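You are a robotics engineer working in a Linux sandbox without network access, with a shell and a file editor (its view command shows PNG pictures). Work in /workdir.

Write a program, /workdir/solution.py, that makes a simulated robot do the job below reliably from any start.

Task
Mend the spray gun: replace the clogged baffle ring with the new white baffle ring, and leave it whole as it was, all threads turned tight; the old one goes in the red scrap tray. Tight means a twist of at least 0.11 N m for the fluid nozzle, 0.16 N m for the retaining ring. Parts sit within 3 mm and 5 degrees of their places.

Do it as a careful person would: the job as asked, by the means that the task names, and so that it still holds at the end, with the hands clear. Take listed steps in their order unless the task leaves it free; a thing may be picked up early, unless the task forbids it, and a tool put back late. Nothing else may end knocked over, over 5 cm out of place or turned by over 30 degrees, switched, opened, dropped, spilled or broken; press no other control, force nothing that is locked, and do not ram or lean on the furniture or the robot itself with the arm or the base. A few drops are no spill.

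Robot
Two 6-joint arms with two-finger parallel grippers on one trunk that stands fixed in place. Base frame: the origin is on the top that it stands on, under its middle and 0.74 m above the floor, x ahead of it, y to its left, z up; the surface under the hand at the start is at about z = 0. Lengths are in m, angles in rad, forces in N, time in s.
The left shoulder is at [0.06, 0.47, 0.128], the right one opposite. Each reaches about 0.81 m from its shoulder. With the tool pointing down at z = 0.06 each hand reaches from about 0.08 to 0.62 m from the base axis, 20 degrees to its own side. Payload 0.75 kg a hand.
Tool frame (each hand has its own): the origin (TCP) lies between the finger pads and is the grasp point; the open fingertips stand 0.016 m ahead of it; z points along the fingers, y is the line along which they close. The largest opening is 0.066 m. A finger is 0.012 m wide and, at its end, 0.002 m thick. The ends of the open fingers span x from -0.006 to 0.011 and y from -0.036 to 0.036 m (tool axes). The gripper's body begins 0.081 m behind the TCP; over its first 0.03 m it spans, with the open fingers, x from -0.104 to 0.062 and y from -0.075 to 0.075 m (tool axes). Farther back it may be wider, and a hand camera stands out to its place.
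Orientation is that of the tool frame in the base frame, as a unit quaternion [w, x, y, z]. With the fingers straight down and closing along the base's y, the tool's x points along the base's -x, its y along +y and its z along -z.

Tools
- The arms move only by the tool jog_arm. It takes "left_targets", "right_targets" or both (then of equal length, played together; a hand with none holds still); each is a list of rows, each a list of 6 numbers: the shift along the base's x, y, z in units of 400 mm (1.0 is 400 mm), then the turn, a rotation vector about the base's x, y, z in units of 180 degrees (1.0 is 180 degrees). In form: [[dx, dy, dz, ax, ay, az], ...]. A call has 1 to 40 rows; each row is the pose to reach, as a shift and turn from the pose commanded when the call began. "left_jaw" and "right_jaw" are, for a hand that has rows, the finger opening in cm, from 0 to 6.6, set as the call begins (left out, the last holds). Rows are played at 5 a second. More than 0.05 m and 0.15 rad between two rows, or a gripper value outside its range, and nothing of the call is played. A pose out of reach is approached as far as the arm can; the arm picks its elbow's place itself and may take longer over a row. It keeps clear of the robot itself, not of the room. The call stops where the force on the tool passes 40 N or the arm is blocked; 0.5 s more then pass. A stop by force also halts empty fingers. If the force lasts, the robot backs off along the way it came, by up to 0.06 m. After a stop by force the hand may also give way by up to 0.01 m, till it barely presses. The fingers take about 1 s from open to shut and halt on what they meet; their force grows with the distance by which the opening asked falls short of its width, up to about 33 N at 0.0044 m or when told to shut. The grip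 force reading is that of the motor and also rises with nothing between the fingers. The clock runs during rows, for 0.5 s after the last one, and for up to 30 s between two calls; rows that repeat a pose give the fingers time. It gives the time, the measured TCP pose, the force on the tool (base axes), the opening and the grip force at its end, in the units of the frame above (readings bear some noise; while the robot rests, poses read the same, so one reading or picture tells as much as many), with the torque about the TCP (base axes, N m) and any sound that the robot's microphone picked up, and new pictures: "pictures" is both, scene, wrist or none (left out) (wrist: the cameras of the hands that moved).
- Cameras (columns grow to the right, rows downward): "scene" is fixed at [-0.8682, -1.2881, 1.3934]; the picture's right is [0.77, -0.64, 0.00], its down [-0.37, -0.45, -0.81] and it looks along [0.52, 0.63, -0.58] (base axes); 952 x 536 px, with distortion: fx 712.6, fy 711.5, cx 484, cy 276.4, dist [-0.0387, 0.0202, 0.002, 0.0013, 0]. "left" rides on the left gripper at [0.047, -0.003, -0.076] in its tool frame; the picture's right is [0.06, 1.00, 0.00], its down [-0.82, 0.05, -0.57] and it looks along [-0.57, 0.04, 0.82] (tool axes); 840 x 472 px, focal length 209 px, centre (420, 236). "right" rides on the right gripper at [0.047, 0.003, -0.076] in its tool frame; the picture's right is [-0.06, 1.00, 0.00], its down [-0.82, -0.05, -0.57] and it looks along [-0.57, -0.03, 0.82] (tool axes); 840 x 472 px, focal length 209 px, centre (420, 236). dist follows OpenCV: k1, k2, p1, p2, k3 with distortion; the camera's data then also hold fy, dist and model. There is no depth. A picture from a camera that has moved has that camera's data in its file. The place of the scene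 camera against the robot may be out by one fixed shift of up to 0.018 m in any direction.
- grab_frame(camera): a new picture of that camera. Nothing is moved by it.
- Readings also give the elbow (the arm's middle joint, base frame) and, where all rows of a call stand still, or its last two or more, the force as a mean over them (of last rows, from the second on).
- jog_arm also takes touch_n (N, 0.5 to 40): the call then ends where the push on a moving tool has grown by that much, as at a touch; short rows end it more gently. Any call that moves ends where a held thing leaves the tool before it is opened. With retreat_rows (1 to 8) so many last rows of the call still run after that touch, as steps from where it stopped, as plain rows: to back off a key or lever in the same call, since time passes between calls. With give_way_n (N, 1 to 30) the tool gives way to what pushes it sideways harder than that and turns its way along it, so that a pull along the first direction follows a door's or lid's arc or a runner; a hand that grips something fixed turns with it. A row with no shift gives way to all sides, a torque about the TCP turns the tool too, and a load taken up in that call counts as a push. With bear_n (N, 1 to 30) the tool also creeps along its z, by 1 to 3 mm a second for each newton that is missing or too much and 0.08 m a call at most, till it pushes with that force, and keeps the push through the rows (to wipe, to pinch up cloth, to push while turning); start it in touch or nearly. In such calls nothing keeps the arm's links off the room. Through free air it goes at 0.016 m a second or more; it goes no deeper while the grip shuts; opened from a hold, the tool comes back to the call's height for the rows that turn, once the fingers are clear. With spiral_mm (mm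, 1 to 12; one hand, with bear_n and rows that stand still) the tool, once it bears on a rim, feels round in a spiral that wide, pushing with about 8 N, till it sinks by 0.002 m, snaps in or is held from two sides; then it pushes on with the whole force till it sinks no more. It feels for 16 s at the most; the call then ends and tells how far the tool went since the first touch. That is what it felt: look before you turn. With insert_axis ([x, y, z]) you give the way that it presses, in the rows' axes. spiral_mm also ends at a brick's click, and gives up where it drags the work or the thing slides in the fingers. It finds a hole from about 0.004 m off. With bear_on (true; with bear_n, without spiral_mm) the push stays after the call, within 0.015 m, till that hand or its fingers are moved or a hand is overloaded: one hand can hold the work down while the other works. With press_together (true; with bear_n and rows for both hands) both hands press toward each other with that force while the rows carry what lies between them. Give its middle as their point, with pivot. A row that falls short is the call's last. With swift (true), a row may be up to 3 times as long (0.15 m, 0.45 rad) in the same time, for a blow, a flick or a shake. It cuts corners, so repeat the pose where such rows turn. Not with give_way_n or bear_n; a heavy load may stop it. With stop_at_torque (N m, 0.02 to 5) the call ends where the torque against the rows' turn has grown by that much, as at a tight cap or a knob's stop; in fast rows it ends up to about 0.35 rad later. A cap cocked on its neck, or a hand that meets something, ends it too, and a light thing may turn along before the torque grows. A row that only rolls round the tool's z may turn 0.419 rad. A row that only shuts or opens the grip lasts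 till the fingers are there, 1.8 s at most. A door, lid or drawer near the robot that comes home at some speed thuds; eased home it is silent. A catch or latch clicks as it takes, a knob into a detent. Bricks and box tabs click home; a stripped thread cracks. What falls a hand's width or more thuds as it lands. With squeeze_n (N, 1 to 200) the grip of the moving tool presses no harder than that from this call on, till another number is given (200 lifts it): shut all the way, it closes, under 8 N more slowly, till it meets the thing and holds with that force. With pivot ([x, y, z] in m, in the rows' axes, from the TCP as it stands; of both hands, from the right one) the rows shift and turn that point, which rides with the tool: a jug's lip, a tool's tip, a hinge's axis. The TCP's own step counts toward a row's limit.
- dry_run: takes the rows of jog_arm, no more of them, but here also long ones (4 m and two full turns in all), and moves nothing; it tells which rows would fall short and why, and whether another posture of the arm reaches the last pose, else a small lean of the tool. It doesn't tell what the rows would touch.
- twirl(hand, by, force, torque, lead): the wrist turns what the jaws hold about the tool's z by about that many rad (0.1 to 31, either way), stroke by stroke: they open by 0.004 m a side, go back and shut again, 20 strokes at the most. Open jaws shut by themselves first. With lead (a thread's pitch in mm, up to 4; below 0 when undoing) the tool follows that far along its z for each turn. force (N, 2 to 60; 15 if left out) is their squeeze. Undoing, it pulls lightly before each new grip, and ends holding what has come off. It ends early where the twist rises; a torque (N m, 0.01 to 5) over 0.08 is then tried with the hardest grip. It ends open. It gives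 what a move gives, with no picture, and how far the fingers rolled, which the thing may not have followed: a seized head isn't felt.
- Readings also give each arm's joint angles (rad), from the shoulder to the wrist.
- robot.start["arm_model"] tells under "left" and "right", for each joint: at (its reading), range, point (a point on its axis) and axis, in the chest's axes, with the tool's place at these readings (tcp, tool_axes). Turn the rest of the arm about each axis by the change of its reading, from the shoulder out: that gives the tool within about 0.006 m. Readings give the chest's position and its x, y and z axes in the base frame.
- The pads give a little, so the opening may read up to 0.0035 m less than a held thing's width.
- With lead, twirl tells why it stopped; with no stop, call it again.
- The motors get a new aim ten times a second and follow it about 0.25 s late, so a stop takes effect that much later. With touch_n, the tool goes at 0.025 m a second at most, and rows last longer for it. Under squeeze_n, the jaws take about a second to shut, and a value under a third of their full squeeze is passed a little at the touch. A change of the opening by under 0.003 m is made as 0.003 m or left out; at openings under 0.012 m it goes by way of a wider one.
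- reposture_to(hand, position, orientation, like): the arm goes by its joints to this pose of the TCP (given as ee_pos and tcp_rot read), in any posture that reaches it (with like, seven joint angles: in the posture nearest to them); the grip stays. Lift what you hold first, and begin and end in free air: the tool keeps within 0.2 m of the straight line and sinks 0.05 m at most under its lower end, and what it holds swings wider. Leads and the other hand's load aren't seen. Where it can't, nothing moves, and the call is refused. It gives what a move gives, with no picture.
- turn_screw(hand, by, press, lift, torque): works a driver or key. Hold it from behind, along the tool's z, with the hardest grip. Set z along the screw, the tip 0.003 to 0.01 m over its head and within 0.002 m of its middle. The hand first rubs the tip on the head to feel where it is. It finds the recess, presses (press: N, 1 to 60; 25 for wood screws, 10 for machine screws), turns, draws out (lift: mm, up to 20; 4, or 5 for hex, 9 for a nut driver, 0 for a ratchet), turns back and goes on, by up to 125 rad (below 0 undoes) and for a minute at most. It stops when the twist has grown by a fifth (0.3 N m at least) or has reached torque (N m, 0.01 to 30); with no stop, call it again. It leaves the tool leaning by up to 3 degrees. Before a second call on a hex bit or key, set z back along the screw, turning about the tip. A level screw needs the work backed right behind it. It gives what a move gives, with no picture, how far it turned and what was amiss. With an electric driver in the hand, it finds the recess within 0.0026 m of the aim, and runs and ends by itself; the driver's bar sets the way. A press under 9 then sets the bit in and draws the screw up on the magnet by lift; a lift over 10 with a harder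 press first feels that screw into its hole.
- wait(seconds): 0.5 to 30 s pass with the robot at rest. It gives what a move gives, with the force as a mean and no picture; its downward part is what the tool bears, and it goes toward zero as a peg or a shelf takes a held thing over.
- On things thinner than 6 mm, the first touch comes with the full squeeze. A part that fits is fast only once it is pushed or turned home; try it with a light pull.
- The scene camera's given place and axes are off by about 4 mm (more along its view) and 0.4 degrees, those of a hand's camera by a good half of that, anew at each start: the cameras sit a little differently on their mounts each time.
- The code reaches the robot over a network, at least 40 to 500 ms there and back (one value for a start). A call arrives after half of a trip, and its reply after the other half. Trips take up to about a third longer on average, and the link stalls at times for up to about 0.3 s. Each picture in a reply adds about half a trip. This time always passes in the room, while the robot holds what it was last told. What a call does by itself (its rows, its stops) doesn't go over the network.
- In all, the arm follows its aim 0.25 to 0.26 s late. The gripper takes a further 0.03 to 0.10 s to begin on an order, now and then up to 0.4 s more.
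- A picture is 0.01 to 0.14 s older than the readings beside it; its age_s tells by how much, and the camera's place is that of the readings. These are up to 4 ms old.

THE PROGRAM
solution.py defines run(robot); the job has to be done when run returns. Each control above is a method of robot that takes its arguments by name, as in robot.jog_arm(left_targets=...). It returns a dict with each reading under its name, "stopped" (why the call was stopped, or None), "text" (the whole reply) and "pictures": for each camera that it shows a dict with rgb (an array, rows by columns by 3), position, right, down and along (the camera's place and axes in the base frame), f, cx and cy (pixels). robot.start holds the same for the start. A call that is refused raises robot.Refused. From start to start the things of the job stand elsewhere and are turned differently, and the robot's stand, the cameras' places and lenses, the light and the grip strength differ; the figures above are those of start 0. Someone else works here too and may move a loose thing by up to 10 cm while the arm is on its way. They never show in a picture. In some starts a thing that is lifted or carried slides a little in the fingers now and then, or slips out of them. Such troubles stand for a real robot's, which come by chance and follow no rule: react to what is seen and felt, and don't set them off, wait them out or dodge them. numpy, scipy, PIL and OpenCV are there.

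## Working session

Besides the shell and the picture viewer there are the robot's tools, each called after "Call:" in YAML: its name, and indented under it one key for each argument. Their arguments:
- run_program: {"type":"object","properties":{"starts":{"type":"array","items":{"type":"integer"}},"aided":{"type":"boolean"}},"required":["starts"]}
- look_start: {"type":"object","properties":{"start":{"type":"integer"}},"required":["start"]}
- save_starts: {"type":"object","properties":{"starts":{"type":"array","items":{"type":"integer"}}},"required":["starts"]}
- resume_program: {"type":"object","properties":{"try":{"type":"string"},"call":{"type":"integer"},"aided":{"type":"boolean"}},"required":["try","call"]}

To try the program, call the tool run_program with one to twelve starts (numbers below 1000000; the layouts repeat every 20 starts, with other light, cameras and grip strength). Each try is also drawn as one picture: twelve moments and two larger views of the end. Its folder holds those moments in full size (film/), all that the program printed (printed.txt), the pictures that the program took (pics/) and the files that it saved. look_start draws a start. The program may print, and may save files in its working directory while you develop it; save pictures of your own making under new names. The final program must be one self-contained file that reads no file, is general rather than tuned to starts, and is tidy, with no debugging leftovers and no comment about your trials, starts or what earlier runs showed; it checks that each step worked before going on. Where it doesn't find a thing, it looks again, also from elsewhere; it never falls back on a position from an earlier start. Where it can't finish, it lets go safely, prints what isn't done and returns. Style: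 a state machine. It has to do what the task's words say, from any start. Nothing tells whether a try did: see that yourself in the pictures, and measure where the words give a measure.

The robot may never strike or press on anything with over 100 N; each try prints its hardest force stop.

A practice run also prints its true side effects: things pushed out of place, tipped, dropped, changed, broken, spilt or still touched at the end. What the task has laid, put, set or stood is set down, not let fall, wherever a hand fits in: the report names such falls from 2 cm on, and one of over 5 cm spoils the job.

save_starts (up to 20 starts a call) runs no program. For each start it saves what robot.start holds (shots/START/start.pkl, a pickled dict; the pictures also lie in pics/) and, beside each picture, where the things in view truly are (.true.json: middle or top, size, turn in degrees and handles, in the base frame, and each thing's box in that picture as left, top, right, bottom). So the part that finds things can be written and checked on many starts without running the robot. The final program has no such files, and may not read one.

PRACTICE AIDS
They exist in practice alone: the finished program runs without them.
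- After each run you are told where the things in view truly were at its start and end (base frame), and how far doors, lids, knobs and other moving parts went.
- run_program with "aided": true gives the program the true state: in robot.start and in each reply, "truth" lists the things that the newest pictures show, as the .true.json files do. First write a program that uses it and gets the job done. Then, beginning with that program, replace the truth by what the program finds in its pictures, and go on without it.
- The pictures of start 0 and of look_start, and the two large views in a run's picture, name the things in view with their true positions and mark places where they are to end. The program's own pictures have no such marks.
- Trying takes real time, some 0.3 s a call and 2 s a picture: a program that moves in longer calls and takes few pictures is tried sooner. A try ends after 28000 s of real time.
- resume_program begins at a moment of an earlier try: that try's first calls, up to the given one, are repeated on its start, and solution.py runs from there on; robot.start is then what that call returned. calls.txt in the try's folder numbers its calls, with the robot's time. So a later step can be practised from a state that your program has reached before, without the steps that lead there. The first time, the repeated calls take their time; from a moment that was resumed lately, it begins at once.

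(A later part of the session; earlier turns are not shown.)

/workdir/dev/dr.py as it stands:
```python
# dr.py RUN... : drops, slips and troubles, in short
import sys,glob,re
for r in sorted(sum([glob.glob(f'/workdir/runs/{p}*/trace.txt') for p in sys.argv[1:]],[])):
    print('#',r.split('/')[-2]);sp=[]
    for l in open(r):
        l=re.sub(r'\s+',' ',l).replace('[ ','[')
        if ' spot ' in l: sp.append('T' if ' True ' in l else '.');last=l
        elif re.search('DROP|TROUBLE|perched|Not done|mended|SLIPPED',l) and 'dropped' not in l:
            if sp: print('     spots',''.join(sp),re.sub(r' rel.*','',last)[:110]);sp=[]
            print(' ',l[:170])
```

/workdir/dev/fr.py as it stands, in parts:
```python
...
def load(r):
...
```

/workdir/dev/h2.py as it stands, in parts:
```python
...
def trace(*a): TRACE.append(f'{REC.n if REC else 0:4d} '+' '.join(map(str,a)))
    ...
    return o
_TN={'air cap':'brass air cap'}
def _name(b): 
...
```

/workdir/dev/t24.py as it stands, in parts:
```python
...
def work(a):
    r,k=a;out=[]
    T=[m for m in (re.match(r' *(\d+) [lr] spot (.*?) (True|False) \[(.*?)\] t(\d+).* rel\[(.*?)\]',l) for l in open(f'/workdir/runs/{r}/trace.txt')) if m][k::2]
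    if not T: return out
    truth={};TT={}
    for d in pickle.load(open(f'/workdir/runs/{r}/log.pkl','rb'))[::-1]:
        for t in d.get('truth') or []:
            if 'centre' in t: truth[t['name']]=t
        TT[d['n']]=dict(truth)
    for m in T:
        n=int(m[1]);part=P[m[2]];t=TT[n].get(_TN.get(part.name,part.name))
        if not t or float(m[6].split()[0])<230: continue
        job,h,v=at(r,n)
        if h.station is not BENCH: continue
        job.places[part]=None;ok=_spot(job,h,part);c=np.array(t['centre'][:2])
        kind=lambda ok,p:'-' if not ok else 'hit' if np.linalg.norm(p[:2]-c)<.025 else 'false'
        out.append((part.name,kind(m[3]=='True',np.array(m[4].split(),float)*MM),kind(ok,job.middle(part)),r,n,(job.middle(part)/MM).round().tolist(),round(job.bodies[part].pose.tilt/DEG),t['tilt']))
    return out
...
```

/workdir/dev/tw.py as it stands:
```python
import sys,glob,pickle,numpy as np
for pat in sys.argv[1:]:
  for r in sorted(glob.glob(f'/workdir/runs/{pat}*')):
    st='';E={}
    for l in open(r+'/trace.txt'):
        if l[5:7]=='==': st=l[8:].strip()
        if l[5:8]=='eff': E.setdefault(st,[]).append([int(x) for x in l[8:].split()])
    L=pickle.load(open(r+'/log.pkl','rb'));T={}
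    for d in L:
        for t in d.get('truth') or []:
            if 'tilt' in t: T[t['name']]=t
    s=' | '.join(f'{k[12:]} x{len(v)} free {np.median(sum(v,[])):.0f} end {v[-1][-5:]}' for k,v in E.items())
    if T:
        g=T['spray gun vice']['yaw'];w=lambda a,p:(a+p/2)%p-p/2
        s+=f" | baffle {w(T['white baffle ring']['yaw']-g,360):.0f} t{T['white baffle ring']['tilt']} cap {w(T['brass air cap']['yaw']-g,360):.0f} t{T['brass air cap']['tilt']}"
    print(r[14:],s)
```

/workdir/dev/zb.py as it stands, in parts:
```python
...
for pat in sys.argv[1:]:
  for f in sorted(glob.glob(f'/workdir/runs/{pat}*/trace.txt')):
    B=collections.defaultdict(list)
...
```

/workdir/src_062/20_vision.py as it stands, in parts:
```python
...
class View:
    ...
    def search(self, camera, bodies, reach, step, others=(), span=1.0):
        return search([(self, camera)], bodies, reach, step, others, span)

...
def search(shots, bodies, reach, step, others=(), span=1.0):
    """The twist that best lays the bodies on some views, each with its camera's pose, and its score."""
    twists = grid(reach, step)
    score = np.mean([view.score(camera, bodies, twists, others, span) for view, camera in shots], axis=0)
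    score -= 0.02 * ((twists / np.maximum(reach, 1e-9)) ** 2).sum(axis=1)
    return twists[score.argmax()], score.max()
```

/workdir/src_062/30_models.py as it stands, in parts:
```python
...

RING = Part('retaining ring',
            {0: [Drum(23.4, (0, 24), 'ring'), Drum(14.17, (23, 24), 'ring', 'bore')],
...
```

```bash
cd /workdir; python3 dev/tw.py 064; sed -n '/== take off the cap/,/== unscrew the nozzle/p' runs/064_start5003/trace.txt | cut -c1-220 | head -40; python3 dev/dr.py 064_start5005
```

```text
064_start5001 nozzle x4 free 5 end [13, 20, 22, 23, 28] | ring x4 free 7 end [22, 23, 29, 31, 34] | baffle 0 t0 cap 0 t0
064_start5003 nozzle x4 free 4 end [14, 20, 20, 26, 26] | ring x4 free 7 end [22, 26, 27, 31, 36] | baffle 0 t0 cap -1 t0
064_start5005 nozzle x4 free 2 end [11, 11, 14, 22, 23] | ring x4 free 1 end [19, 20, 23, 27, 28] | baffle 0 t0 cap 1 t0
064_start5007 nozzle x4 free 0 end [4, 9, 8, 18, 18] | ring x4 free -3 end [15, 18, 21, 23, 26] | baffle 0 t0 cap -1 t0
064_start5008 nozzle x4 free 3 end [6, 14, 16, 20, 24] | ring x4 free 3 end [21, 23, 25, 28, 30] | baffle 1 t0 cap -1 t0
064_start5010 nozzle x4 free 2 end [1, -2, 6, 21, 22] | ring x4 free 3 end [21, 25, 28, 32, 31] | baffle 0 t0 cap -1 t0
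064_start5011 nozzle x4 free 5 end [17, 18, 20, 25, 24] | ring x4 free 10 end [22, 26, 25, 31, 34] | baffle 0 t0 cap 2 t0
064_start5013 nozzle x4 free 2 end [17, 13, 18, 19, 20] | ring x4 free 0 end [18, 22, 21, 28, 28] | baffle 1 t0 cap 0 t0
064_start5016 nozzle x4 free 2 end [-1, 6, 16, 20, 22] | ring x4 free 2 end [23, 20, 25, 28, 29] | baffle 0 t0 cap 0 t0
064_start5019 nozzle x4 free 3 end [15, 15, 17, 22, 23] | ring x4 free 5 end [25, 29, 29, 33, 37] | baffle -86 t0 cap 0 t0
 150 == take off the cap
 151 TROUBLE take off the cap : the right arm cannot reach [0.2 0.  0.2]
 151 Setback: the right arm cannot reach [0.2 0.  0.2]
 155 == take off the cap
 158 r sight spray gun True [215.7  28.8] -106 err[-0.4  0.5 -0.   0.   0.  -2. ] rel[ 11.1  11.8 214.6] h165 
 160 r look16 True rel[ 10.5  11.6 216.9] h165 GUN63/89 NOZ16/16 CAP100/113 | cap[  0.1  -0.2 153.2] y0.3 true [218.  25.] z154 y-110 t0
 164 r look8 True rel[  2.1  -4.4 202.2] h165 GUN64/90 NOZ16/16 CAP90/105 | cap[  0.2  -0.1 153.5] y0.7 true [218.  25.] z154 y-110 t0
 168 r look8 True rel[  1.1  -3.8 190.4] h165 GUN63/85 NOZ16/16 CAP98/106 | cap[  0.1  -0.1 153.3] y0.3 true [218.  25.] z154 y-110 t0
 175 r look8 True rel[  0.5  -2.1 180. ] h165 GUN58/79 NOZ16/16 CAP95/105 | cap[  0.1  -0.1 153.2] y0.3 true [218.  25.] z154 y-110 t0
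 181 grip air cap 27.2
 191 r sight parts board True [ 247.2 -248.6] -76 err[-0.2  0.3  0.   0.   0.  -0.3] rel[ 33.1  -3.4 204. ] h90  | held[ 34.8  -3.5 175.5] tl[ 1.2 -0.9] in[ 1.9 -0.  28.5] 73/81 y75.7 true [ 252. -286.] z175 y175 t1
 193 r look16  rel[30.9  3.4 96.4] h90 BOA51/53 | held[33.2  2.8 68.2] tl[0.4 0.1] in[ 2.   0.  28.2] 72/80 y75.5 true [ 255. -283.] z68 y174 t0
 194 r look16 True rel[30.9  3.7 96.5] h90 BOA51/53 RIN96/96 | held[33.1  3.  68.3] tl[0.3 0.3] in[ 2.   0.  28.2] 72/79 y75.3 true [ 255. -283.] z68 y174 t0 | ring[82.   0.3  7.7] true [ 260. -331.] z8 y142 t0
 195 r look16 True rel[31.   3.1 96.4] h90 BOA51/52 NEW110/110 | held[33.2  2.5 68.2] tl[ 0.4 -0.1] in[ 2.   0.  28.2] 71/79 y75.5 true [ 255. -283.] z68 y174 t0 | ring[-76.1  20.1  14.4] y-0.1 true [ 255. -174.] z14 y-8
 198 r look8  rel[32.6  1.  51.7] h90 BOA38/38 | held[34.9  0.4 23.4] tl[ 0.  -0.1] in[ 1.6  0.  28.3] 70/79 y75.0 true [ 253. -285.] z23 y174 t1
 201 r look3  rel[30.3  0.7 41.5] h90 BOA34/34 | held[32.9 -0.5 13.2] tl[-0.5  1.3] in[ 1.8  0.  28.3] 61/79 y75.5 true [ 252. -283.] z13 y175 t2
 205 r look16 True rel[29.2 -0.9 77.7] h90 BOA47/47 CAP91/103 | cap[32.2 -0.3  8. ] y75.8 true [ 252. -283.] z8 y174 t0
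 205 == unscrew the nozzle
# 064_start5005
   232 TROUBLE take off the nozzle : row 8 (right hand): the held thing left the tool; the commanded pose is no 
     spots TT  251 r spot fluid nozzle True [269.2 -111.4 11.3] t119 a91 true [270. -111.] z-10 y155 t119
   285 TROUBLE take off the nozzle : row 7 (right hand): the held thing left the tool; the commanded pose is no 
     spots TTTT  369 r spot fluid nozzle True [291.6 -216. 16. ] t0 a0 true [294. -219.] z8 y-24 t0
   499 TROUBLE fit the nozzle : row 5 (right hand): the held thing left the tool; the commanded pose is no 
     spots TT  519 r spot fluid nozzle True [296.5 -214.9 16. ] t0 a0 true [297. -217.] z8 y-15 t0
  1157 The spray gun is mended. 
```

```bash
cd /workdir; sed -n '/== fit the new baffle/,/== fit the nozzle/p' runs/064_start5019/trace.txt | cut -c1-250 | tail -22; python3 - <<'E'
import pickle
L=pickle.load(open('runs/064_start5019/log.pkl','rb'));p=None;st=None
for d in L:
    st=d.get('state',st)
    T={t['name']:t for t in d.get('truth') or []}
    if 'white baffle ring' in T and 'spray gun vice' in T:
        y=round(T['white baffle ring']['yaw']-T['spray gun vice']['yaw'])
        if y!=p: print(d['n'],st,y,T['white baffle ring']['centre'],end='; ')
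        p=y
E
```

```text
 348 r look8 True rel[-75.6  23.1  43.7] h15 BOA33/33 NEW114/114 | ring[-74.9  20.6  14.3] y0.1 true [ 320. -213.] z14 y-93 t0
 355 r look8 True rel[-76.   23.8  34. ] h15 BOA31/31 NEW111/114 | ring[-75.   20.7  14.2] y0.0 true [ 320. -213.] z14 y-93 t0
 361 grip white baffle ring 31.2
 367 r sight spray gun True [248.3 -81.1] -70 err[-1.2  2.8 -0.   0.   0.  -0.7] rel[ -2.1  35.8 205.6] h35  | held[ -1.2  33.1 185.9] tl[-0.6  0.9] in[ 2.2 -0.1 19.8] 94/101 true [280. -75.] z186 y-72 t0
 368 r look16  rel[ -0.   34.8 206. ] h35 GUN75/102 NEC55/64 | held[  0.7  32.1 186.3] tl[-0.   0.6] in[ 2.2 -0.1 19.8] 94/101 true [280. -75.] z186 y-72 t0
 371 r look8  rel[ -8.4  24.8 194.4] h38 GUN54/85 NEC37/55 | held[ -7.5  22.7 174.5] tl[-0.2 -0.8] in[ 2.2 -0.1 19.9] 97/101 true [269. -71.] z174 y-68 t1
 373 r look3  rel[ -1.7   1.  195. ] h38 GUN38/69 NEC16/20 | held[ -0.9  -1.4 175.2] tl[ 0.2 -0.1] in[ 2.2 -0.1 19.9] 99/101 true [249. -86.] z175 y-69 t0
 380 r look3  rel[ -1.1   2.4 188.1] h38 GUN38/69 NEC16/20 | held[  0.1  -0.2 168.3] tl[-1.   0.8] in[ 2.2 -0.1 19.9] 101/101 true [250. -86.] z167 y-68 t1
 381 r look3  rel[ -1.    2.4 188.2] h38 GUN37/69 NEC16/20 | held[  0.2  -0.2 168.4] tl[-1.   0.8] in[ 2.2 -0.1 19.9] 101/101 true [250. -86.] z168 y-68 t1
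 382 r look3  rel[ -1.    2.4 188.2] h38 GUN37/69 NEC17/20 | held[  0.2  -0.2 168.4] tl[-1.   0.8] in[ 2.2 -0.1 19.9] 101/101 true [250. -86.] z168 y-68 t1
 384 r look3  rel[ -0.9   2.6 184.5] h38 GUN33/69 NEC16/20 | held[  0.    0.2 164.6] tl[-0.2 -0.1] in[ 2.2 -0.1 19.9] 100/101 true [251. -86.] z164 y-68 t0
 386 r look3  rel[ -0.8   2.9 181.2] h38 GUN39/69 NEC17/20 | held[  0.2   0.5 161.4] tl[-0.4  0.1] in[ 2.2 -0.1 19.8] 101/101 true [251. -86.] z161 y-68 t1
 388 r look3  rel[ -0.9   1.8 178.3] h38 GUN36/69 NEC13/16 | held[  0.2  -0.8 158.5] tl[-0.7  0.9] in[ 2.2 -0.1 19.9] 101/101 true [250. -87.] z158 y-68 t1
 390 r look3  rel[ -0.5   2.2 176.7] h38 GUN40/69 NEC13/17 | held[  0.6  -0.5 156.8] tl[-1.  1.] in[ 2.2 -0.1 19.9] 100/101 true [250. -87.] z156 y-68 t1
 392 r look3  rel[ -0.6   2.7 171.3] h38 GUN40/70 NEC11/15 | held[  0.3   0.3 151.5] tl[-0.1  0.2] in[ 2.2 -0.1 19.9] 96/101 true [251. -86.] z152 y-68 t0
 394 r look3  rel[ -1.3   2.8 168.5] h38 GUN39/70 NEC12/16 | held[ -0.4   0.2 148.6] tl[-0.1  0.6] in[ 2.2 -0.1 20. ] 90/101 true [250. -85.] z148 y-68 t1
 396 r look3  rel[ -1.    2.3 166.2] h39 GUN40/69 NEC2/3 | held[  0.1  -0.4 146.5] tl[-0.6  1.1] in[ 2.2 -0.1 19.9] 93/101 true [250. -86.] z146 y-68 t1
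 398 r look3  rel[ -1.1   2.9 165.5] h38 GUN38/69 NEC1/3 | held[ -0.1   0.1 145.7] tl[-0.5  1.1] in[ 2.2 -0.1 19.9] 92/101 true [250. -86.] z145 y-68 t1
 400 r look8 True rel[ -1.3   3.1 165.2] h38 GUN44/76 NEC9/16 NEW101/102 | ring[ -0.2   0.1 145.9] y0.2 true [250. -86.] z145 y-68 t0
 400 == align the new baffle
 401 r look8 True rel[ -1.2   3.1 165.1] h38 GUN47/76 NEC9/16 NEW99/102 | ring[ -0.2   0.1 146. ] y0.2 true [250. -86.] z145 y-68 t0
 401 == fit the nozzle
0 None -25 [0.32, -0.214, 0.019]; 362 fit the new baffle -24 [0.32, -0.214, 0.021]; 363 fit the new baffle -25 [0.32, -0.212, 0.029]; 364 fit the new baffle -24 [0.321, -0.211, 0.225]; 365 fit the new baffle -3 [0.281, -0.078, 0.224]; 366 fit the new baffle -4 [0.28, -0.075, 0.191]; 369 fit the new baffle 0 [0.266, -0.072, 0.179]; 372 fit the new baffle -1 [0.248, -0.086, 0.18]; 374 fit the new baffle 0 [0.251, -0.086, 0.175]; 637 tighten the nozzle -1 [0.249, -0.086, 0.15]; 639 tighten the nozzle -2 [0.249, -0.086, 0.15]; 641 tighten the nozzle -3 [0.249, -0.086, 0.15]; 642 tighten the nozzle -5 [0.249, -0.086, 0.15]; 643 tighten the nozzle -7 [0.249, -0.086, 0.15]; 644 tighten the nozzle -9 [0.249, -0.086, 0.15]; 645 tighten the nozzle -12 [0.25, -0.086, 0.15]; 646 tighten the nozzle -14 [0.25, -0.086, 0.15]; 647 tighten the nozzle -16 [0.25, -0.086, 0.15]; 648 tighten the nozzle -18 [0.25, -0.086, 0.15]; 649 tighten the nozzle -20 [0.25, -0.086, 0.15]; 650 tighten the nozzle -22 [0.25, -0.086, 0.15]; 651 tighten the nozzle -24 [0.25, -0.086, 0.15]; 652 tighten the nozzle -26 [0.25, -0.086, 0.15]; 653 tighten the nozzle -29 [0.25, -0.086, 0.15]; 654 tighten the nozzle -31 [0.25, -0.086, 0.15]; 655 tighten the nozzle -32 [0.25, -0.086, 0.15]; 656 tighten the nozzle -35 [0.25, -0.086, 0.15]; 657 tighten the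 nozzle -37 [0.25, -0.086, 0.15]; 658 tighten the nozzle -40 [0.25, -0.086, 0.15]; 659 tighten the nozzle -42 [0.25, -0.086, 0.15]; 660 tighten the nozzle -50 [0.25, -0.086, 0.15]; 661 tighten the nozzle -57 [0.25, -0.086, 0.15]; 662 tighten the nozzle -64 [0.25, -0.086, 0.15]; 663 tighten the nozzle -67 [0.25, -0.086, 0.15]; 664 tighten the nozzle -68 [0.25, -0.086, 0.15]; 665 tighten the nozzle -70 [0.25, -0.086, 0.15]; 666 tighten the nozzle -73 [0.25, -0.086, 0.15]; 667 tighten the nozzle -75 [0.25, -0.086, 0.15]; 668 tighten the nozzle -77 [0.25, -0.086, 0.15]; 669 tighten the nozzle -79 [0.25, -0.086, 0.15]; 670 tighten the nozzle -81 [0.25, -0.086, 0.15]; 671 tighten the nozzle -83 [0.25, -0.086, 0.15]; 672 tighten the nozzle -85 [0.25, -0.086, 0.15]; 673 tighten the nozzle -86 [0.25, -0.086, 0.15]; 811 fit the ring -87 [0.25, -0.086, 0.15]; 835 tighten the ring -86 [0.25, -0.086, 0.15]; 
```

```bash
cd /workdir; sed -n '/== tighten the nozzle/,/== fit the cap/p' runs/064_start5019/trace.txt | cut -c1-330 | tail -14; python3 - <<'E'
import pickle,numpy as np
L=pickle.load(open('runs/064_start5019/log.pkl','rb'));p=None;st=None
for d in L:
    if 622<d['n']<680 and 'right_ee_pos' in d:
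        T={t['name']:t for t in d.get('truth') or []};z=T.get('fluid nozzle')
        print(d['n'],'z%.1f'%(d['right_ee_pos'][2]*1e3),'q6 %.2f'%d['right_joint angles'][6],'F',d['right_wrist_force'],'T',d['right_wrist_torque'][2],'gap',d['right_finger_gap'],z and (z['yaw'],z['foot_top_z']))
E
```

```text
 527 eff 5 4 1 3 3 4 5 3 4 4 5 4 5 5 3 5 1 3 4 3 3 4 3 2 4 4 -1 3 2 3 -1 4 4 0 3 2 3 2 0 2
 569 r look8 True rel[ -0.6   0.3 175.5] h-86 GUN52/59 NEW43/44 NOZ52/58 | nozzle[ -0.    0.1 155.4] true [250. -86.] z156 y169 t0
 571 r look8 True rel[ -0.2   1.2 175.4] h-146 GUN72/96 NEW41/44 NOZ49/57 | nozzle[ -0.1   0.1 155.2] true [250. -86.] z156 y169 t0
 573 r look3 True rel[  0.2   0.1 175.6] h-146 GUN71/96 NEW38/42 NOZ48/56 | nozzle[ -0.1   0.1 155.2] true [250. -86.] z156 y169 t0
 574 grip fluid nozzle 18.2
 576 eff 3 2 1 -0 -0 1 0 4 2 1 1 -1 1 0 0 -0 3 -1 -1 -1 -1 -1 -1 1 -0 4 1 1 1 3 3 0 1 3 -2 -0 2 4 6 0
 618 r look8 True rel[ -0.1  -0.  175. ] h-86 GUN51/59 NEW42/42 NOZ50/58 | nozzle[  0.    0.1 154.4] true [250. -87.] z155 y-130 t0
 620 r look8 True rel[  0.6   0.4 173.1] h-146 GUN70/92 NEW39/41 NOZ49/56 | nozzle[ -0.1   0.1 154.4] true [250. -87.] z155 y-130 t0
 624 r look3 True rel[  0.3  -0.2 171. ] h-146 GUN70/92 NEW39/40 NOZ49/56 | nozzle[ -0.1   0.1 154.2] true [250. -87.] z155 y-130 t0
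 625 r look3 True rel[  0.4  -0.2 171. ] h-146 GUN69/92 NEW40/40 NOZ47/56 | nozzle[ -0.1   0.  154.2] true [250. -87.] z155 y-130 t0
 626 grip fluid nozzle 18.0
 628 eff 2 -0 1 -1 5 -1 -1 -1 -0 7 3 7 6 8 9 9 11 12 12 13 9 12 10 10 10 8 8 12 12 12 10 7 5 6 9 10 12 12 16 12 13 15 15 17 22 23
 676 r look8 True rel[  1.2  -2.1 170.6] h19 GUN38/86 NEW36/44 NOZ42/57 | nozzle[  0.    0.  153.8] true [250. -87.] z154 y35 t0
 676 == fit the cap
623 z170.8 q6 -2.60 F [2.1, 6.3, 1.3] T -0.04 gap 0.0323 (-130.0, [0.155, 0.182])
626 z171.0 q6 -2.60 F [0.0, 1.0, -1.1] T 0.01 gap 0.018 (-130.0, [0.155, 0.182])
627 z171.0 q6 -2.55 F [1.2, 3.7, 3.1] T 0.04 gap 0.018 (-133.0, [0.155, 0.182])
628 z170.9 q6 -2.42 F [1.9, 5.7, 3.3] T 0.04 gap 0.018 (-140.0, [0.155, 0.182])
629 z170.9 q6 -2.29 F [2.2, 5.6, 3.0] T -0.01 gap 0.018 (-148.0, [0.155, 0.182])
630 z170.9 q6 -2.16 F [3.1, 6.0, 3.7] T 0.01 gap 0.018 (-155.0, [0.155, 0.182])
631 z170.9 q6 -2.02 F [2.8, 5.8, 5.2] T 0.02 gap 0.018 (-163.0, [0.155, 0.182])
632 z170.8 q6 -1.90 F [2.0, 7.4, 2.8] T 0.07 gap 0.018 (-170.0, [0.155, 0.182])
633 z170.8 q6 -1.76 F [3.2, 6.4, 4.5] T 0.01 gap 0.018 (-178.0, [0.155, 0.182])
634 z170.8 q6 -1.63 F [2.4, 5.2, 2.6] T 0.01 gap 0.018 (175.0, [0.155, 0.182])
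635 z170.8 q6 -1.51 F [2.6, 5.4, 2.5] T 0.0 gap 0.0182 (167.0, [0.155, 0.182])
636 z170.6 q6 -1.38 F [2.9, 6.2, 2.8] T -0.02 gap 0.0182 (160.0, [0.155, 0.182])
637 z170.6 q6 -1.25 F [-0.6, -1.6, -0.1] T 0.07 gap 0.0182 (153.0, [0.154, 0.181])
638 z170.6 q6 -1.12 F [3.6, 11.1, 5.8] T 0.03 gap 0.018 (145.0, [0.154, 0.181])
639 z170.6 q6 -1.00 F [1.4, 3.9, -0.3] T 0.05 gap 0.018 (138.0, [0.154, 0.181])
640 z170.6 q6 -0.86 F [-0.5, 0.2, -0.3] T 0.07 gap 0.018 (130.0, [0.154, 0.181])
641 z170.6 q6 -0.74 F [2.2, 1.4, -0.5] T 0.07 gap 0.018 (123.0, [0.154, 0.181])
642 z170.6 q6 -0.69 F [2.6, 3.2, 0.0] T 0.12 gap 0.018 (121.0, [0.154, 0.181])
643 z170.7 q6 -0.65 F [1.4, 2.2, -0.1] T 0.14 gap 0.018 (118.0, [0.154, 0.181])
644 z170.7 q6 -0.62 F [0.7, 2.1, -0.4] T 0.1 gap 0.018 (116.0, [0.154, 0.181])
645 z170.7 q6 -0.58 F [2.7, 3.0, -1.0] T 0.14 gap 0.018 (114.0, [0.154, 0.181])
646 z170.7 q6 -0.54 F [1.7, 3.8, 0.1] T 0.13 gap 0.018 (112.0, [0.154, 0.181])
647 z170.7 q6 -0.50 F [1.1, 1.1, 0.4] T 0.14 gap 0.018 (109.0, [0.154, 0.181])
648 z170.7 q6 -0.46 F [1.8, 3.9, -0.5] T 0.07 gap 0.018 (107.0, [0.154, 0.181])
649 z170.7 q6 -0.42 F [2.0, 1.4, -0.4] T 0.13 gap 0.018 (105.0, [0.154, 0.181])
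650 z170.7 q6 -0.38 F [5.3, 10.0, 2.4] T 0.12 gap 0.018 (102.0, [0.154, 0.181])
651 z170.7 q6 -0.34 F [4.5, 7.8, 1.6] T 0.11 gap 0.018 (100.0, [0.154, 0.181])
652 z170.7 q6 -0.30 F [1.5, 2.5, 1.0] T 0.12 gap 0.018 (98.0, [0.154, 0.181])
653 z170.6 q6 -0.26 F [1.9, 2.0, 0.4] T 0.1 gap 0.018 (95.0, [0.154, 0.181])
654 z170.6 q6 -0.22 F [1.9, 3.2, -0.4] T 0.09 gap 0.018 (93.0, [0.154, 0.181])
655 z170.6 q6 -0.18 F [2.4, 3.1, 0.6] T 0.11 gap 0.018 (91.0, [0.154, 0.181])
656 z170.6 q6 -0.14 F [2.3, 3.3, -0.2] T 0.12 gap 0.018 (89.0, [0.154, 0.181])
657 z170.6 q6 -0.10 F [0.9, 3.6, 0.6] T 0.15 gap 0.018 (86.0, [0.154, 0.181])
658 z170.6 q6 -0.06 F [1.7, 3.7, -0.1] T 0.11 gap 0.018 (84.0, [0.154, 0.181])
659 z170.6 q6 -0.01 F [0.1, 0.5, -0.3] T 0.1 gap 0.018 (81.0, [0.154, 0.181])
660 z170.5 q6 0.12 F [0.2, -1.5, -0.3] T 0.08 gap 0.018 (74.0, [0.154, 0.181])
661 z170.5 q6 0.25 F [0.1, -2.2, -1.1] T 0.09 gap 0.018 (66.0, [0.154, 0.181])
662 z170.5 q6 0.37 F [0.6, 1.0, 0.2] T 0.1 gap 0.018 (59.0, [0.154, 0.181])
663 z170.5 q6 0.41 F [2.9, 5.6, 0.5] T 0.13 gap 0.018 (57.0, [0.154, 0.181])
664 z170.5 q6 0.45 F [2.0, 3.4, 0.5] T 0.11 gap 0.018 (55.0, [0.154, 0.181])
665 z170.5 q6 0.49 F [1.3, 2.6, 0.6] T 0.1 gap 0.018 (53.0, [0.154, 0.181])
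666 z170.5 q6 0.53 F [1.7, 3.7, 0.7] T 0.15 gap 0.018 (50.0, [0.154, 0.181])
667 z170.5 q6 0.57 F [2.2, 4.4, 2.3] T 0.13 gap 0.018 (48.0, [0.154, 0.181])
668 z170.5 q6 0.61 F [2.8, 4.2, 2.5] T 0.11 gap 0.018 (46.0, [0.154, 0.181])
669 z170.5 q6 0.65 F [2.6, 4.8, 2.4] T 0.15 gap 0.018 (44.0, [0.154, 0.181])
670 z170.5 q6 0.69 F [2.0, 4.6, 1.9] T 0.14 gap 0.018 (41.0, [0.154, 0.181])
671 z170.5 q6 0.72 F [4.9, 7.8, 2.3] T 0.16 gap 0.018 (39.0, [0.154, 0.181])
672 z170.6 q6 0.76 F [4.9, 8.6, 1.3] T 0.21 gap 0.018 (37.0, [0.154, 0.181])
673 z170.6 q6 0.80 F [1.7, 0.3, 0.5] T 0.24 gap 0.018 (35.0, [0.154, 0.181])
674 z170.6 q6 0.81 F [4.2, 8.9, 1.0] T 0.02 gap 0.018 (35.0, [0.154, 0.181])
675 z170.7 q6 0.81 F [0.3, 1.5, 0.3] T -0.04 gap 0.032 (35.0, [0.154, 0.181])
677 z240.3 q6 0.81 F [-1.5, -2.4, -2.4] T -0.02 gap 0.032 (35.0, [0.154, 0.181])
678 z237.4 q6 -0.72 F [-1.3, -2.2, -3.9] T 0.04 gap 0.032 (35.0, [0.154, 0.181])
679 z200.5 q6 -0.71 F [0.7, 2.4, -1.0] T -0.01 gap 0.032 (35.0, [0.154, 0.181])
```

```bash
cd /workdir; cat > dev/t26.py <<'E'
# t26.py RUNS : last tightening stroke of the nozzle and the ring: grip height, drag of the baffle, end yaw
import sys,glob,pickle,re,numpy as np
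for pat in sys.argv[1:]:
  for r in sorted(glob.glob(f'/workdir/runs/{pat}*/trace.txt')):
    L=pickle.load(open(r.replace('trace.txt','log.pkl'),'rb'));st='';s=''
    def truth(n):
        T={}
        for d in L:
            if d['n']<=n: T.update({t['name']:t for t in d.get('truth') or []})
        return T
    E={};look=None
    for l in open(r):
        m=re.match(r' *(\d+) (\S+) (.*)',l)
        if not m: continue
        if m[2]=='==': st=m[3]
        if 'look3 True' in l: look=float(re.search(r'rel\[(.*?)\]',l)[1].split()[2])
        if m[2]=='eff': E[st]=(int(m[1]),[int(x) for x in m[3].split()],look)
    for st,nm in (('tighten the nozzle','fluid nozzle'),('tighten the ring','retaining ring')):
        if st in E:
            n,e,z=E[st];a,b=truth(n-1),truth(n+len(e)+2)
            if nm not in b: continue
            w=lambda x:(x+180)%360-180;o='white baffle ring' if 'noz' in nm else 'brass air cap'
            s+=f" | {nm[-6:]} tips{z-16-b[nm]['foot_top_z'][0]*1e3:5.1f} z{b[nm]['foot_top_z'][0]*1e3:.0f} yaw{w(b[nm]['yaw']-b['spray gun vice']['yaw']):5.0f} drag{w(b[o]['yaw']-a[o]['yaw']):4.0f} {e[-9:]}"
    if s: print(r[14:27],s.replace(',',''))
E
python3 dev/t26.py 040 05 06
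```

```text
040_start16/t  | nozzle tips  4.4 z154 yaw   46 drag   0 [-2 -1 0 3 11 16 17 22 24] | g ring tips  6.3 z137 yaw -135 drag   0 [-4 3 11 16 17 20 22 24 30]
040_start17/t  | nozzle tips  2.0 z154 yaw -140 drag   0 [9 11 7 15 15 18 19 24 27] | g ring tips  4.9 z137 yaw -141 drag   0 [8 12 9 19 27 28 28 32 36]
040_start18/t  | nozzle tips  3.2 z154 yaw -147 drag   0 [1 4 4 7 13 14 20 23 27] | g ring tips  4.4 z137 yaw   48 drag   0 [7 11 11 16 21 22 25 28 27]
040_start19/t  | nozzle tips  2.9 z154 yaw   43 drag   0 [1 8 8 10 12 14 18 22 25] | g ring tips  6.6 z137 yaw   52 drag   0 [3 6 12 16 20 21 24 28 31]
040_start22/t  | nozzle tips  2.6 z154 yaw -158 drag  -1 [6 6 7 11 13 15 20 23 27] | g ring tips  6.0 z137 yaw -150 drag   0 [26 27 27 31 30 31 29 50 63]
040_start24/t  | nozzle tips  4.4 z154 yaw   85 drag   0 [3 4 4 8 15 14 18 22 24] | g ring tips  5.0 z137 yaw   27 drag   0 [13 20 16 27 25 28 29 33 30]
040_start29/t  | nozzle tips  2.7 z154 yaw   33 drag   0 [6 5 3 13 11 14 21 25 27] | g ring tips  6.0 z137 yaw   49 drag   0 [6 16 22 23 25 24 29 33 36]
040_start33/t  | nozzle tips  3.5 z154 yaw -146 drag  -1 [4 0 4 6 14 18 18 21 24] | g ring tips  7.3 z137 yaw   34 drag   0 [3 15 18 21 22 29 24 30 32]
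053_start2022  | nozzle tips  2.8 z154 yaw   64 drag  -1 [6 6 6 5 6 16 16 24 27]
053_start2030  | nozzle tips  1.5 z154 yaw  -56 drag   0 [1 5 4 5 15 18 18 22 25] | g ring tips  5.9 z137 yaw   52 drag   0 [4 6 15 23 24 30 25 33 33]
053_start2039  | nozzle tips  2.2 z154 yaw   46 drag   0 [12 17 21 25] | g ring tips  6.0 z137 yaw   59 drag   0 [13 16 19 19 19 23 24 27 29]
053_start2041  | nozzle tips  3.8 z154 yaw   -1 drag  -1 [12 12 10 12 13 21 19 28 27] | g ring tips  5.7 z137 yaw -132 drag   0 [16 19 23 22 27 31 28 31 41]
053_start2043  | nozzle tips  3.0 z154 yaw  100 drag   0 [2 3 5 9 12 17 17 22 23] | g ring tips  5.0 z137 yaw  172 drag   0 [13 18 21 23 27 28 30 34 35]
053_start2046  | nozzle tips  1.4 z154 yaw  -82 drag   0 [-2 1 1 1 4 13 17 20 20] | g ring tips  7.4 z137 yaw  -30 drag   0 [-1 1 7 12 18 20 22 26 29]
053_start2049  | nozzle tips  2.8 z154 yaw -143 drag  -1 [6 3 10 9 11 12 17 23 26] | g ring tips  4.2 z137 yaw   46 drag   0 [5 2 7 18 16 23 27 31 34]
058_start3000  | nozzle tips  4.0 z154 yaw   33 drag   0 [-1 4 -4 6 6 11 16 19 20] | g ring tips  6.7 z137 yaw   50 drag   0 [2 14 15 17 19 24 25 29 31]
058_start3001  | nozzle tips  1.9 z154 yaw  102 drag   0 [5 3 5 14 19 20 19 23 25] | g ring tips  6.8 z137 yaw   62 drag   0 [13 16 18 19 20 23 27 31 32]
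058_start3003  | nozzle tips  2.1 z154 yaw   32 drag   0 [3 -5 2 14 16 19 19 24 28] | g ring tips  5.4 z137 yaw   22 drag   0 [11 14 20 19 20 27 25 32 38]
058_start3004  | nozzle tips  1.8 z154 yaw  -27 drag  -1 [4 5 7 12 13 17 17 23 26] | g ring tips  6.1 z137 yaw   34 drag   0 [2 5 3 8 21 20 22 30 31]
058_start3005  | nozzle tips  3.9 z154 yaw  165 drag   0 [4 2 7 4 5 8 19 25 27] | g ring tips  5.1 z137 yaw   55 drag   0 [12 15 21 23 24 25 29 34 38]
058_start3007  | nozzle tips  4.1 z154 yaw  -91 drag  -1 [9 8 9 11 16 18 22 25 31] | g ring tips  5.5 z137 yaw -132 drag   0 [12 14 19 19 19 22 26 30 33]
058_start3012  | nozzle tips  4.0 z154 yaw -156 drag  -1 [0 1 2 8 12 14 15 25 26] | g ring tips  5.7 z137 yaw -149 drag   0 [10 12 15 17 18 23 21 29 30]
058_start3013  | nozzle tips  2.8 z154 yaw   20 drag  -1 [-2 1 0 8 7 15 18 21 28] | g ring tips  5.2 z137 yaw -133 drag   0 [14 16 16 19 26 28 27 32 29]
058_start3015  | nozzle tips  3.2 z154 yaw   28 drag   0 [5 8 8 8 11 15 17 24 26] | g ring tips  5.0 z137 yaw   56 drag   0 [5 12 17 17 23 22 25 29 31]
058_start3017  | nozzle tips  3.9 z154 yaw   23 drag  -1 [3 3 2 4 11 16 20 21 22] | g ring tips  5.7 z137 yaw   36 drag   0 [12 11 19 21 23 26 27 29 29]
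058_start3018  | nozzle tips  2.6 z154 yaw   94 drag   0 [8 10 11 11 13 15 21 25 28] | g ring tips  4.2 z137 yaw   59 drag   0 [8 16 20 19 24 27 29 32 35]
061_start4001  | nozzle tips  2.9 z154 yaw   98 drag   0 [-2 -3 -2 -3 3 11 15 22 24] | g ring tips  4.8 z137 yaw -143 drag   0 [10 17 19 20 21 24 28 29 35]
061_start4004  | nozzle tips  3.3 z154 yaw -139 drag  -1 [3 3 2 2 5 13 16 21 21] | g ring tips  4.7 z137 yaw -126 drag   0 [7 20 22 23 25 28 29 32 32]
061_start4007  | nozzle tips  2.0 z154 yaw   37 drag  -1 [16 18 17 13 11 10 12 22 26] | g ring tips  4.4 z137 yaw   35 drag   0 [9 15 17 16 21 24 25 28 27]
061_start4009  | nozzle tips  1.5 z154 yaw  112 drag   0 [4 9 12 19 19 21 20 27 32] | g ring tips  3.1 z137 yaw   50 drag   0 [13 13 18 16 21 28 30 32 35]
061_start4011  | nozzle tips  4.9 z154 yaw   25 drag   0 [7 8 6 9 9 16 16 24 23] | g ring tips  5.3 z137 yaw   35 drag   0 [3 7 16 20 22 26 27 30 33]
061_start4015  | nozzle tips  2.8 z154 yaw -143 drag  -1 [3 3 7 8 13 14 17 21 25] | g ring tips  4.4 z137 yaw   44 drag   0 [-1 3 14 12 15 18 22 26 27]
061_start4018  | nozzle tips  2.1 z154 yaw -114 drag  -1 [8 6 13 14 18 17 22 25 28] | g ring tips  5.1 z137 yaw  -45 drag   0 [17 18 22 23 25 29 27 27 49]
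064_start5001  | nozzle tips  3.2 z154 yaw   48 drag   0 [8 5 8 12 13 20 22 23 28] | g ring tips  7.6 z137 yaw   40 drag   0 [4 2 8 19 22 23 29 31 34]
064_start5003  | nozzle tips  0.1 z154 yaw   23 drag  -1 [4 5 5 8 14 20 20 26 26] | g ring tips  5.4 z137 yaw   21 drag  -1 [6 10 19 17 22 26 27 31 36]
064_start5005  | nozzle tips  2.1 z154 yaw  -10 drag   0 [1 1 1 3 11 11 14 22 23] | g ring tips  6.1 z137 yaw   32 drag   0 [2 10 11 14 19 20 23 27 28]
064_start5007  | nozzle tips  3.4 z154 yaw -150 drag  -1 [-2 -1 -4 0 4 9 8 18 18] | g ring tips  5.1 z137 yaw -117 drag   0 [-1 5 8 10 15 18 21 23 26]
064_start5008  | nozzle tips  3.6 z154 yaw   98 drag  -1 [2 2 3 5 6 14 16 20 24] | g ring tips  6.6 z137 yaw   36 drag   0 [-2 3 13 15 21 23 25 28 30]
064_start5010  | nozzle tips  2.4 z154 yaw   35 drag   0 [-2 -1 -2 0 1 -2 6 21 22] | g ring tips  6.9 z137 yaw   87 drag   0 [12 13 16 21 21 25 28 32 31]
064_start5011  | nozzle tips  1.3 z154 yaw   23 drag  -1 [5 6 14 14 17 18 20 25 24] | g ring tips  4.5 z137 yaw   56 drag   0 [9 8 15 20 22 26 25 31 34]
064_start5013  | nozzle tips  4.8 z154 yaw   20 drag   0 [-1 -1 -1 2 17 13 18 19 20] | g ring tips  5.8 z137 yaw   50 drag   0 [-4 0 11 14 18 22 21 28 28]
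064_start5016  | nozzle tips  4.2 z154 yaw  -72 drag   0 [-1 0 1 1 -1 6 16 20 22] | g ring tips  6.6 z137 yaw   42 drag   0 [9 12 16 18 23 20 25 28 29]
064_start5019  | nozzle tips  1.0 z154 yaw  104 drag -87 [12 16 12 13 15 15 17 22 23] | g ring tips  6.7 z137 yaw   59 drag   0 [4 14 16 22 25 29 29 33 37]
```

```bash
cd /workdir; python3 - <<'E'
import glob,re,numpy as np
out={'nozzle':[],'ring':[]}
for r in sorted(glob.glob('runs/0[3456]*/trace.txt')):
    st='';E={}
    for l in open(r):
        m=re.match(r' *(\d+) (\S+) (.*)',l)
        if not m: continue
        if m[2]=='==': st=m[3]
        if m[2]=='eff': E.setdefault(st,[]).append([int(x) for x in m[3].split()])
    for st,S in E.items():
        k=st.split()[-1];allv=sum(S,[])
        if len(allv)<30 or k not in out: continue
        free=min(np.median(allv),6);cut=6 if k=='nozzle' else 9
        v=np.array(allv[:-cut])-free
        out[k].append((float(np.minimum(v[1:],v[:-1]).max()),float(v.max()),r[5:18],len(S),S[-1][-22:]))
for k,L in out.items():
    print(k,len(L))
    for x in sorted(L)[::-1][:8]: print('  ',x)
E
grep -n ' eff' runs/061_start4007/trace.txt | head -4 | cut -c1-250
```

```text
nozzle 74
   (16.0, 18.0, '038_start12/t', 4, [7, 7, 8, 8, 3, 4, 3, 3, 5, 4, 11, 17, 19, 21, 24, 22, 17, 14, 15, 16, 24, 26])
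   (14.0, 15.0, '061_start4007', 4, [3, 0, 6, 2, 2, -1, 2, 0, 4, 2, 2, 7, 7, 16, 18, 17, 13, 11, 10, 12, 22, 26])
   (9.0, 13.0, '064_start5019', 4, [10, 8, 8, 12, 12, 12, 10, 7, 5, 6, 9, 10, 12, 12, 16, 12, 13, 15, 15, 17, 22, 23])
   (9.0, 10.0, '043_start1013', 4, [4, 5, 7, 4, 4, 5, 5, 6, 7, 5, 6, 5, 6, 5, 14, 15, 18, 19, 23, 21, 29, 32])
   (8.0, 8.0, '043_start1014', 4, [-1, 2, 0, 2, 2, 2, 3, -1, 0, 0, 3, 3, 3, 3, 10, 10, 14, 15, 22, 17, 22, 29])
   (7.0, 7.0, '064_start5010', 4, [0, -1, -1, -2, 0, -2, 2, -1, 0, -1, -2, -3, 1, -2, -1, -2, 0, 1, -2, 6, 21, 22])
   (7.0, 7.0, '053_start2041', 4, [8, 8, 9, 9, 7, 7, 10, 7, 9, 5, 11, 9, 8, 12, 12, 10, 12, 13, 21, 19, 28, 27])
   (6.0, 6.0, '058_start3015', 4, [3, -2, 4, -1, 5, -1, 5, 1, 4, 4, 1, 1, 4, 5, 8, 8, 8, 11, 15, 17, 24, 26])
ring 71
   (27.0, 29.0, '046_start2002', 5, [-1, 1, -1, 3, 3, 1, -1, 1, 2, 1, -2, 4, 10, 17, 18, 21, 24, 23, 28, 25, 35, 42])
   (12.0, 15.0, '040_start22/t', 4, [7, 6, 3, 7, 3, 3, 5, 3, 3, 2, 9, 18, 21, 26, 27, 27, 31, 30, 31, 29, 50, 63])
   (11.0, 13.0, '042_start343/', 4, [15, 13, 12, 13, 13, 14, 12, 12, 13, 13, 14, 14, 13, 14, 16, 18, 22, 24, 27, 30, 34, 33])
   (11.0, 11.0, '042_start221/', 4, [16, 16, 13, 8, 15, 12, 15, 13, 13, 13, 16, 13, 15, 13, 16, 20, 22, 26, 26, 30, 32, 35])
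   (10.0, 11.0, '039_start14/t', 4, [13, 9, 11, 12, 11, 8, 13, 10, 10, 10, 5, 6, 11, 7, 10, 21, 22, 27, 26, 30, 34, 38])
   (9.0, 11.0, '053_start2041', 4, [3, 3, 3, 3, -1, 3, 3, 0, 4, 0, 2, 13, 15, 16, 19, 23, 22, 27, 31, 28, 31, 41])
   (9.0, 10.0, '042_start851/', 4, [10, 11, 12, 15, 11, 14, 13, 12, 9, 12, 14, 13, 12, 13, 17, 21, 21, 23, 25, 28, 33, 35])
   (7.0, 11.0, '061_start4007', 4, [0, -3, 3, 0, 0, -1, -1, -2, -1, -5, 1, 8, 12, 9, 15, 17, 16, 21, 24, 25, 28, 27])
231: 675 eff 3 1 6 7 1 -1 4 -0 1 7 3 7 6 4 4 5 4 1 1 1 2 1 -1 3 1 4 2 2 -1 -0 2 -0 3 1 4 4 3 1 5 3
236: 726 eff 2 3 2 4 7 6 2 -2 6 4 2 4 6 4 2 2 3 3 4 3 2 2 2 2 1 -1 3 -0 4 2 3 -1 2 6 3 3 1 3 3 2
241: 775 eff 5 4 4 3 4 2 1 8 4 -2 3 0 1 3 3 1 3 4 2 1 1 1 -1 3 1 2 1 1 1 6 2 2 3 4 1 3 2 4 5 3 2
246: 825 eff 4 1 3 2 3 3 2 2 1 3 -0 4 3 0 6 2 2 -1 2 0 4 2 2 7 7 16 18 17 13 11 10 12 22 26
```

```bash
cd /workdir; python3 - <<'E'
import pickle,numpy as np
L=pickle.load(open('runs/061_start4007/log.pkl','rb'))
for d in L:
    if 844<d['n']<862 and 'right_ee_pos' in d:
        T={t['name']:t for t in d.get('truth') or []};z=T.get('fluid nozzle');s='left' if 'left_targets' in d['args'] else 'right'
        print(d['n'],'z%.1f'%(d[s+'_ee_pos'][2]*1e3),'q6 %.1f'%np.degrees(d[s+'_joint angles'][6]),'F',d[s+'_wrist_force'],'T',d[s+'_wrist_torque'][2],'gap',d[s+'_finger_gap'],z and (z['yaw'],z['foot_top_z']),T['spray gun vice']['yaw'],T['white baffle ring']['yaw'])
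E
```

```text
845 z171.1 q6 9.9 F [0.6, 1.3, -0.1] T 0.06 gap 0.0185 (-54.0, [0.154, 0.181]) -126.0 145.0
846 z171.1 q6 17.4 F [-0.5, 1.1, -0.5] T 0.03 gap 0.0185 (-62.0, [0.154, 0.181]) -126.0 145.0
847 z171.0 q6 24.8 F [0.4, 1.1, 0.4] T 0.03 gap 0.0185 (-69.0, [0.154, 0.181]) -126.0 145.0
848 z171.0 q6 32.0 F [1.1, 2.1, -0.4] T 0.09 gap 0.0185 (-76.0, [0.154, 0.181]) -126.0 145.0
849 z171.0 q6 34.3 F [0.3, 1.7, 0.0] T 0.08 gap 0.0185 (-79.0, [0.154, 0.181]) -126.0 145.0
850 z171.0 q6 41.1 F [1.1, 1.1, 0.0] T 0.15 gap 0.0185 (-85.0, [0.154, 0.181]) -126.0 145.0
851 z170.9 q6 43.5 F [1.4, 6.2, 2.9] T 0.21 gap 0.0185 (-86.0, [0.154, 0.181]) -126.0 145.0
852 z170.9 q6 45.9 F [1.1, 1.6, -0.1] T 0.21 gap 0.0183 (-86.0, [0.154, 0.181]) -126.0 145.0
853 z170.9 q6 48.3 F [0.5, 1.4, 0.6] T 0.15 gap 0.0183 (-87.0, [0.154, 0.181]) -126.0 145.0
854 z170.8 q6 50.8 F [0.2, 1.0, 0.9] T 0.16 gap 0.0182 (-87.0, [0.154, 0.181]) -126.0 145.0
855 z170.8 q6 53.0 F [-0.4, 1.3, 0.2] T 0.12 gap 0.0181 (-87.0, [0.154, 0.181]) -126.0 145.0
856 z170.8 q6 55.3 F [0.0, 0.2, 0.2] T 0.16 gap 0.0181 (-87.0, [0.154, 0.181]) -126.0 145.0
857 z170.7 q6 57.0 F [0.8, 1.1, 0.7] T 0.25 gap 0.0181 (-88.0, [0.154, 0.181]) -126.0 145.0
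858 z170.7 q6 59.0 F [0.8, 0.9, 0.2] T 0.29 gap 0.0181 (-89.0, [0.154, 0.181]) -126.0 144.0
859 z170.7 q6 59.2 F [1.3, 1.8, 0.8] T 0.11 gap 0.0181 (-89.0, [0.154, 0.181]) -126.0 144.0
860 z170.6 q6 59.5 F [0.7, 0.5, 0.4] T 0.0 gap 0.0321 (-89.0, [0.154, 0.181]) -126.0 144.0
```

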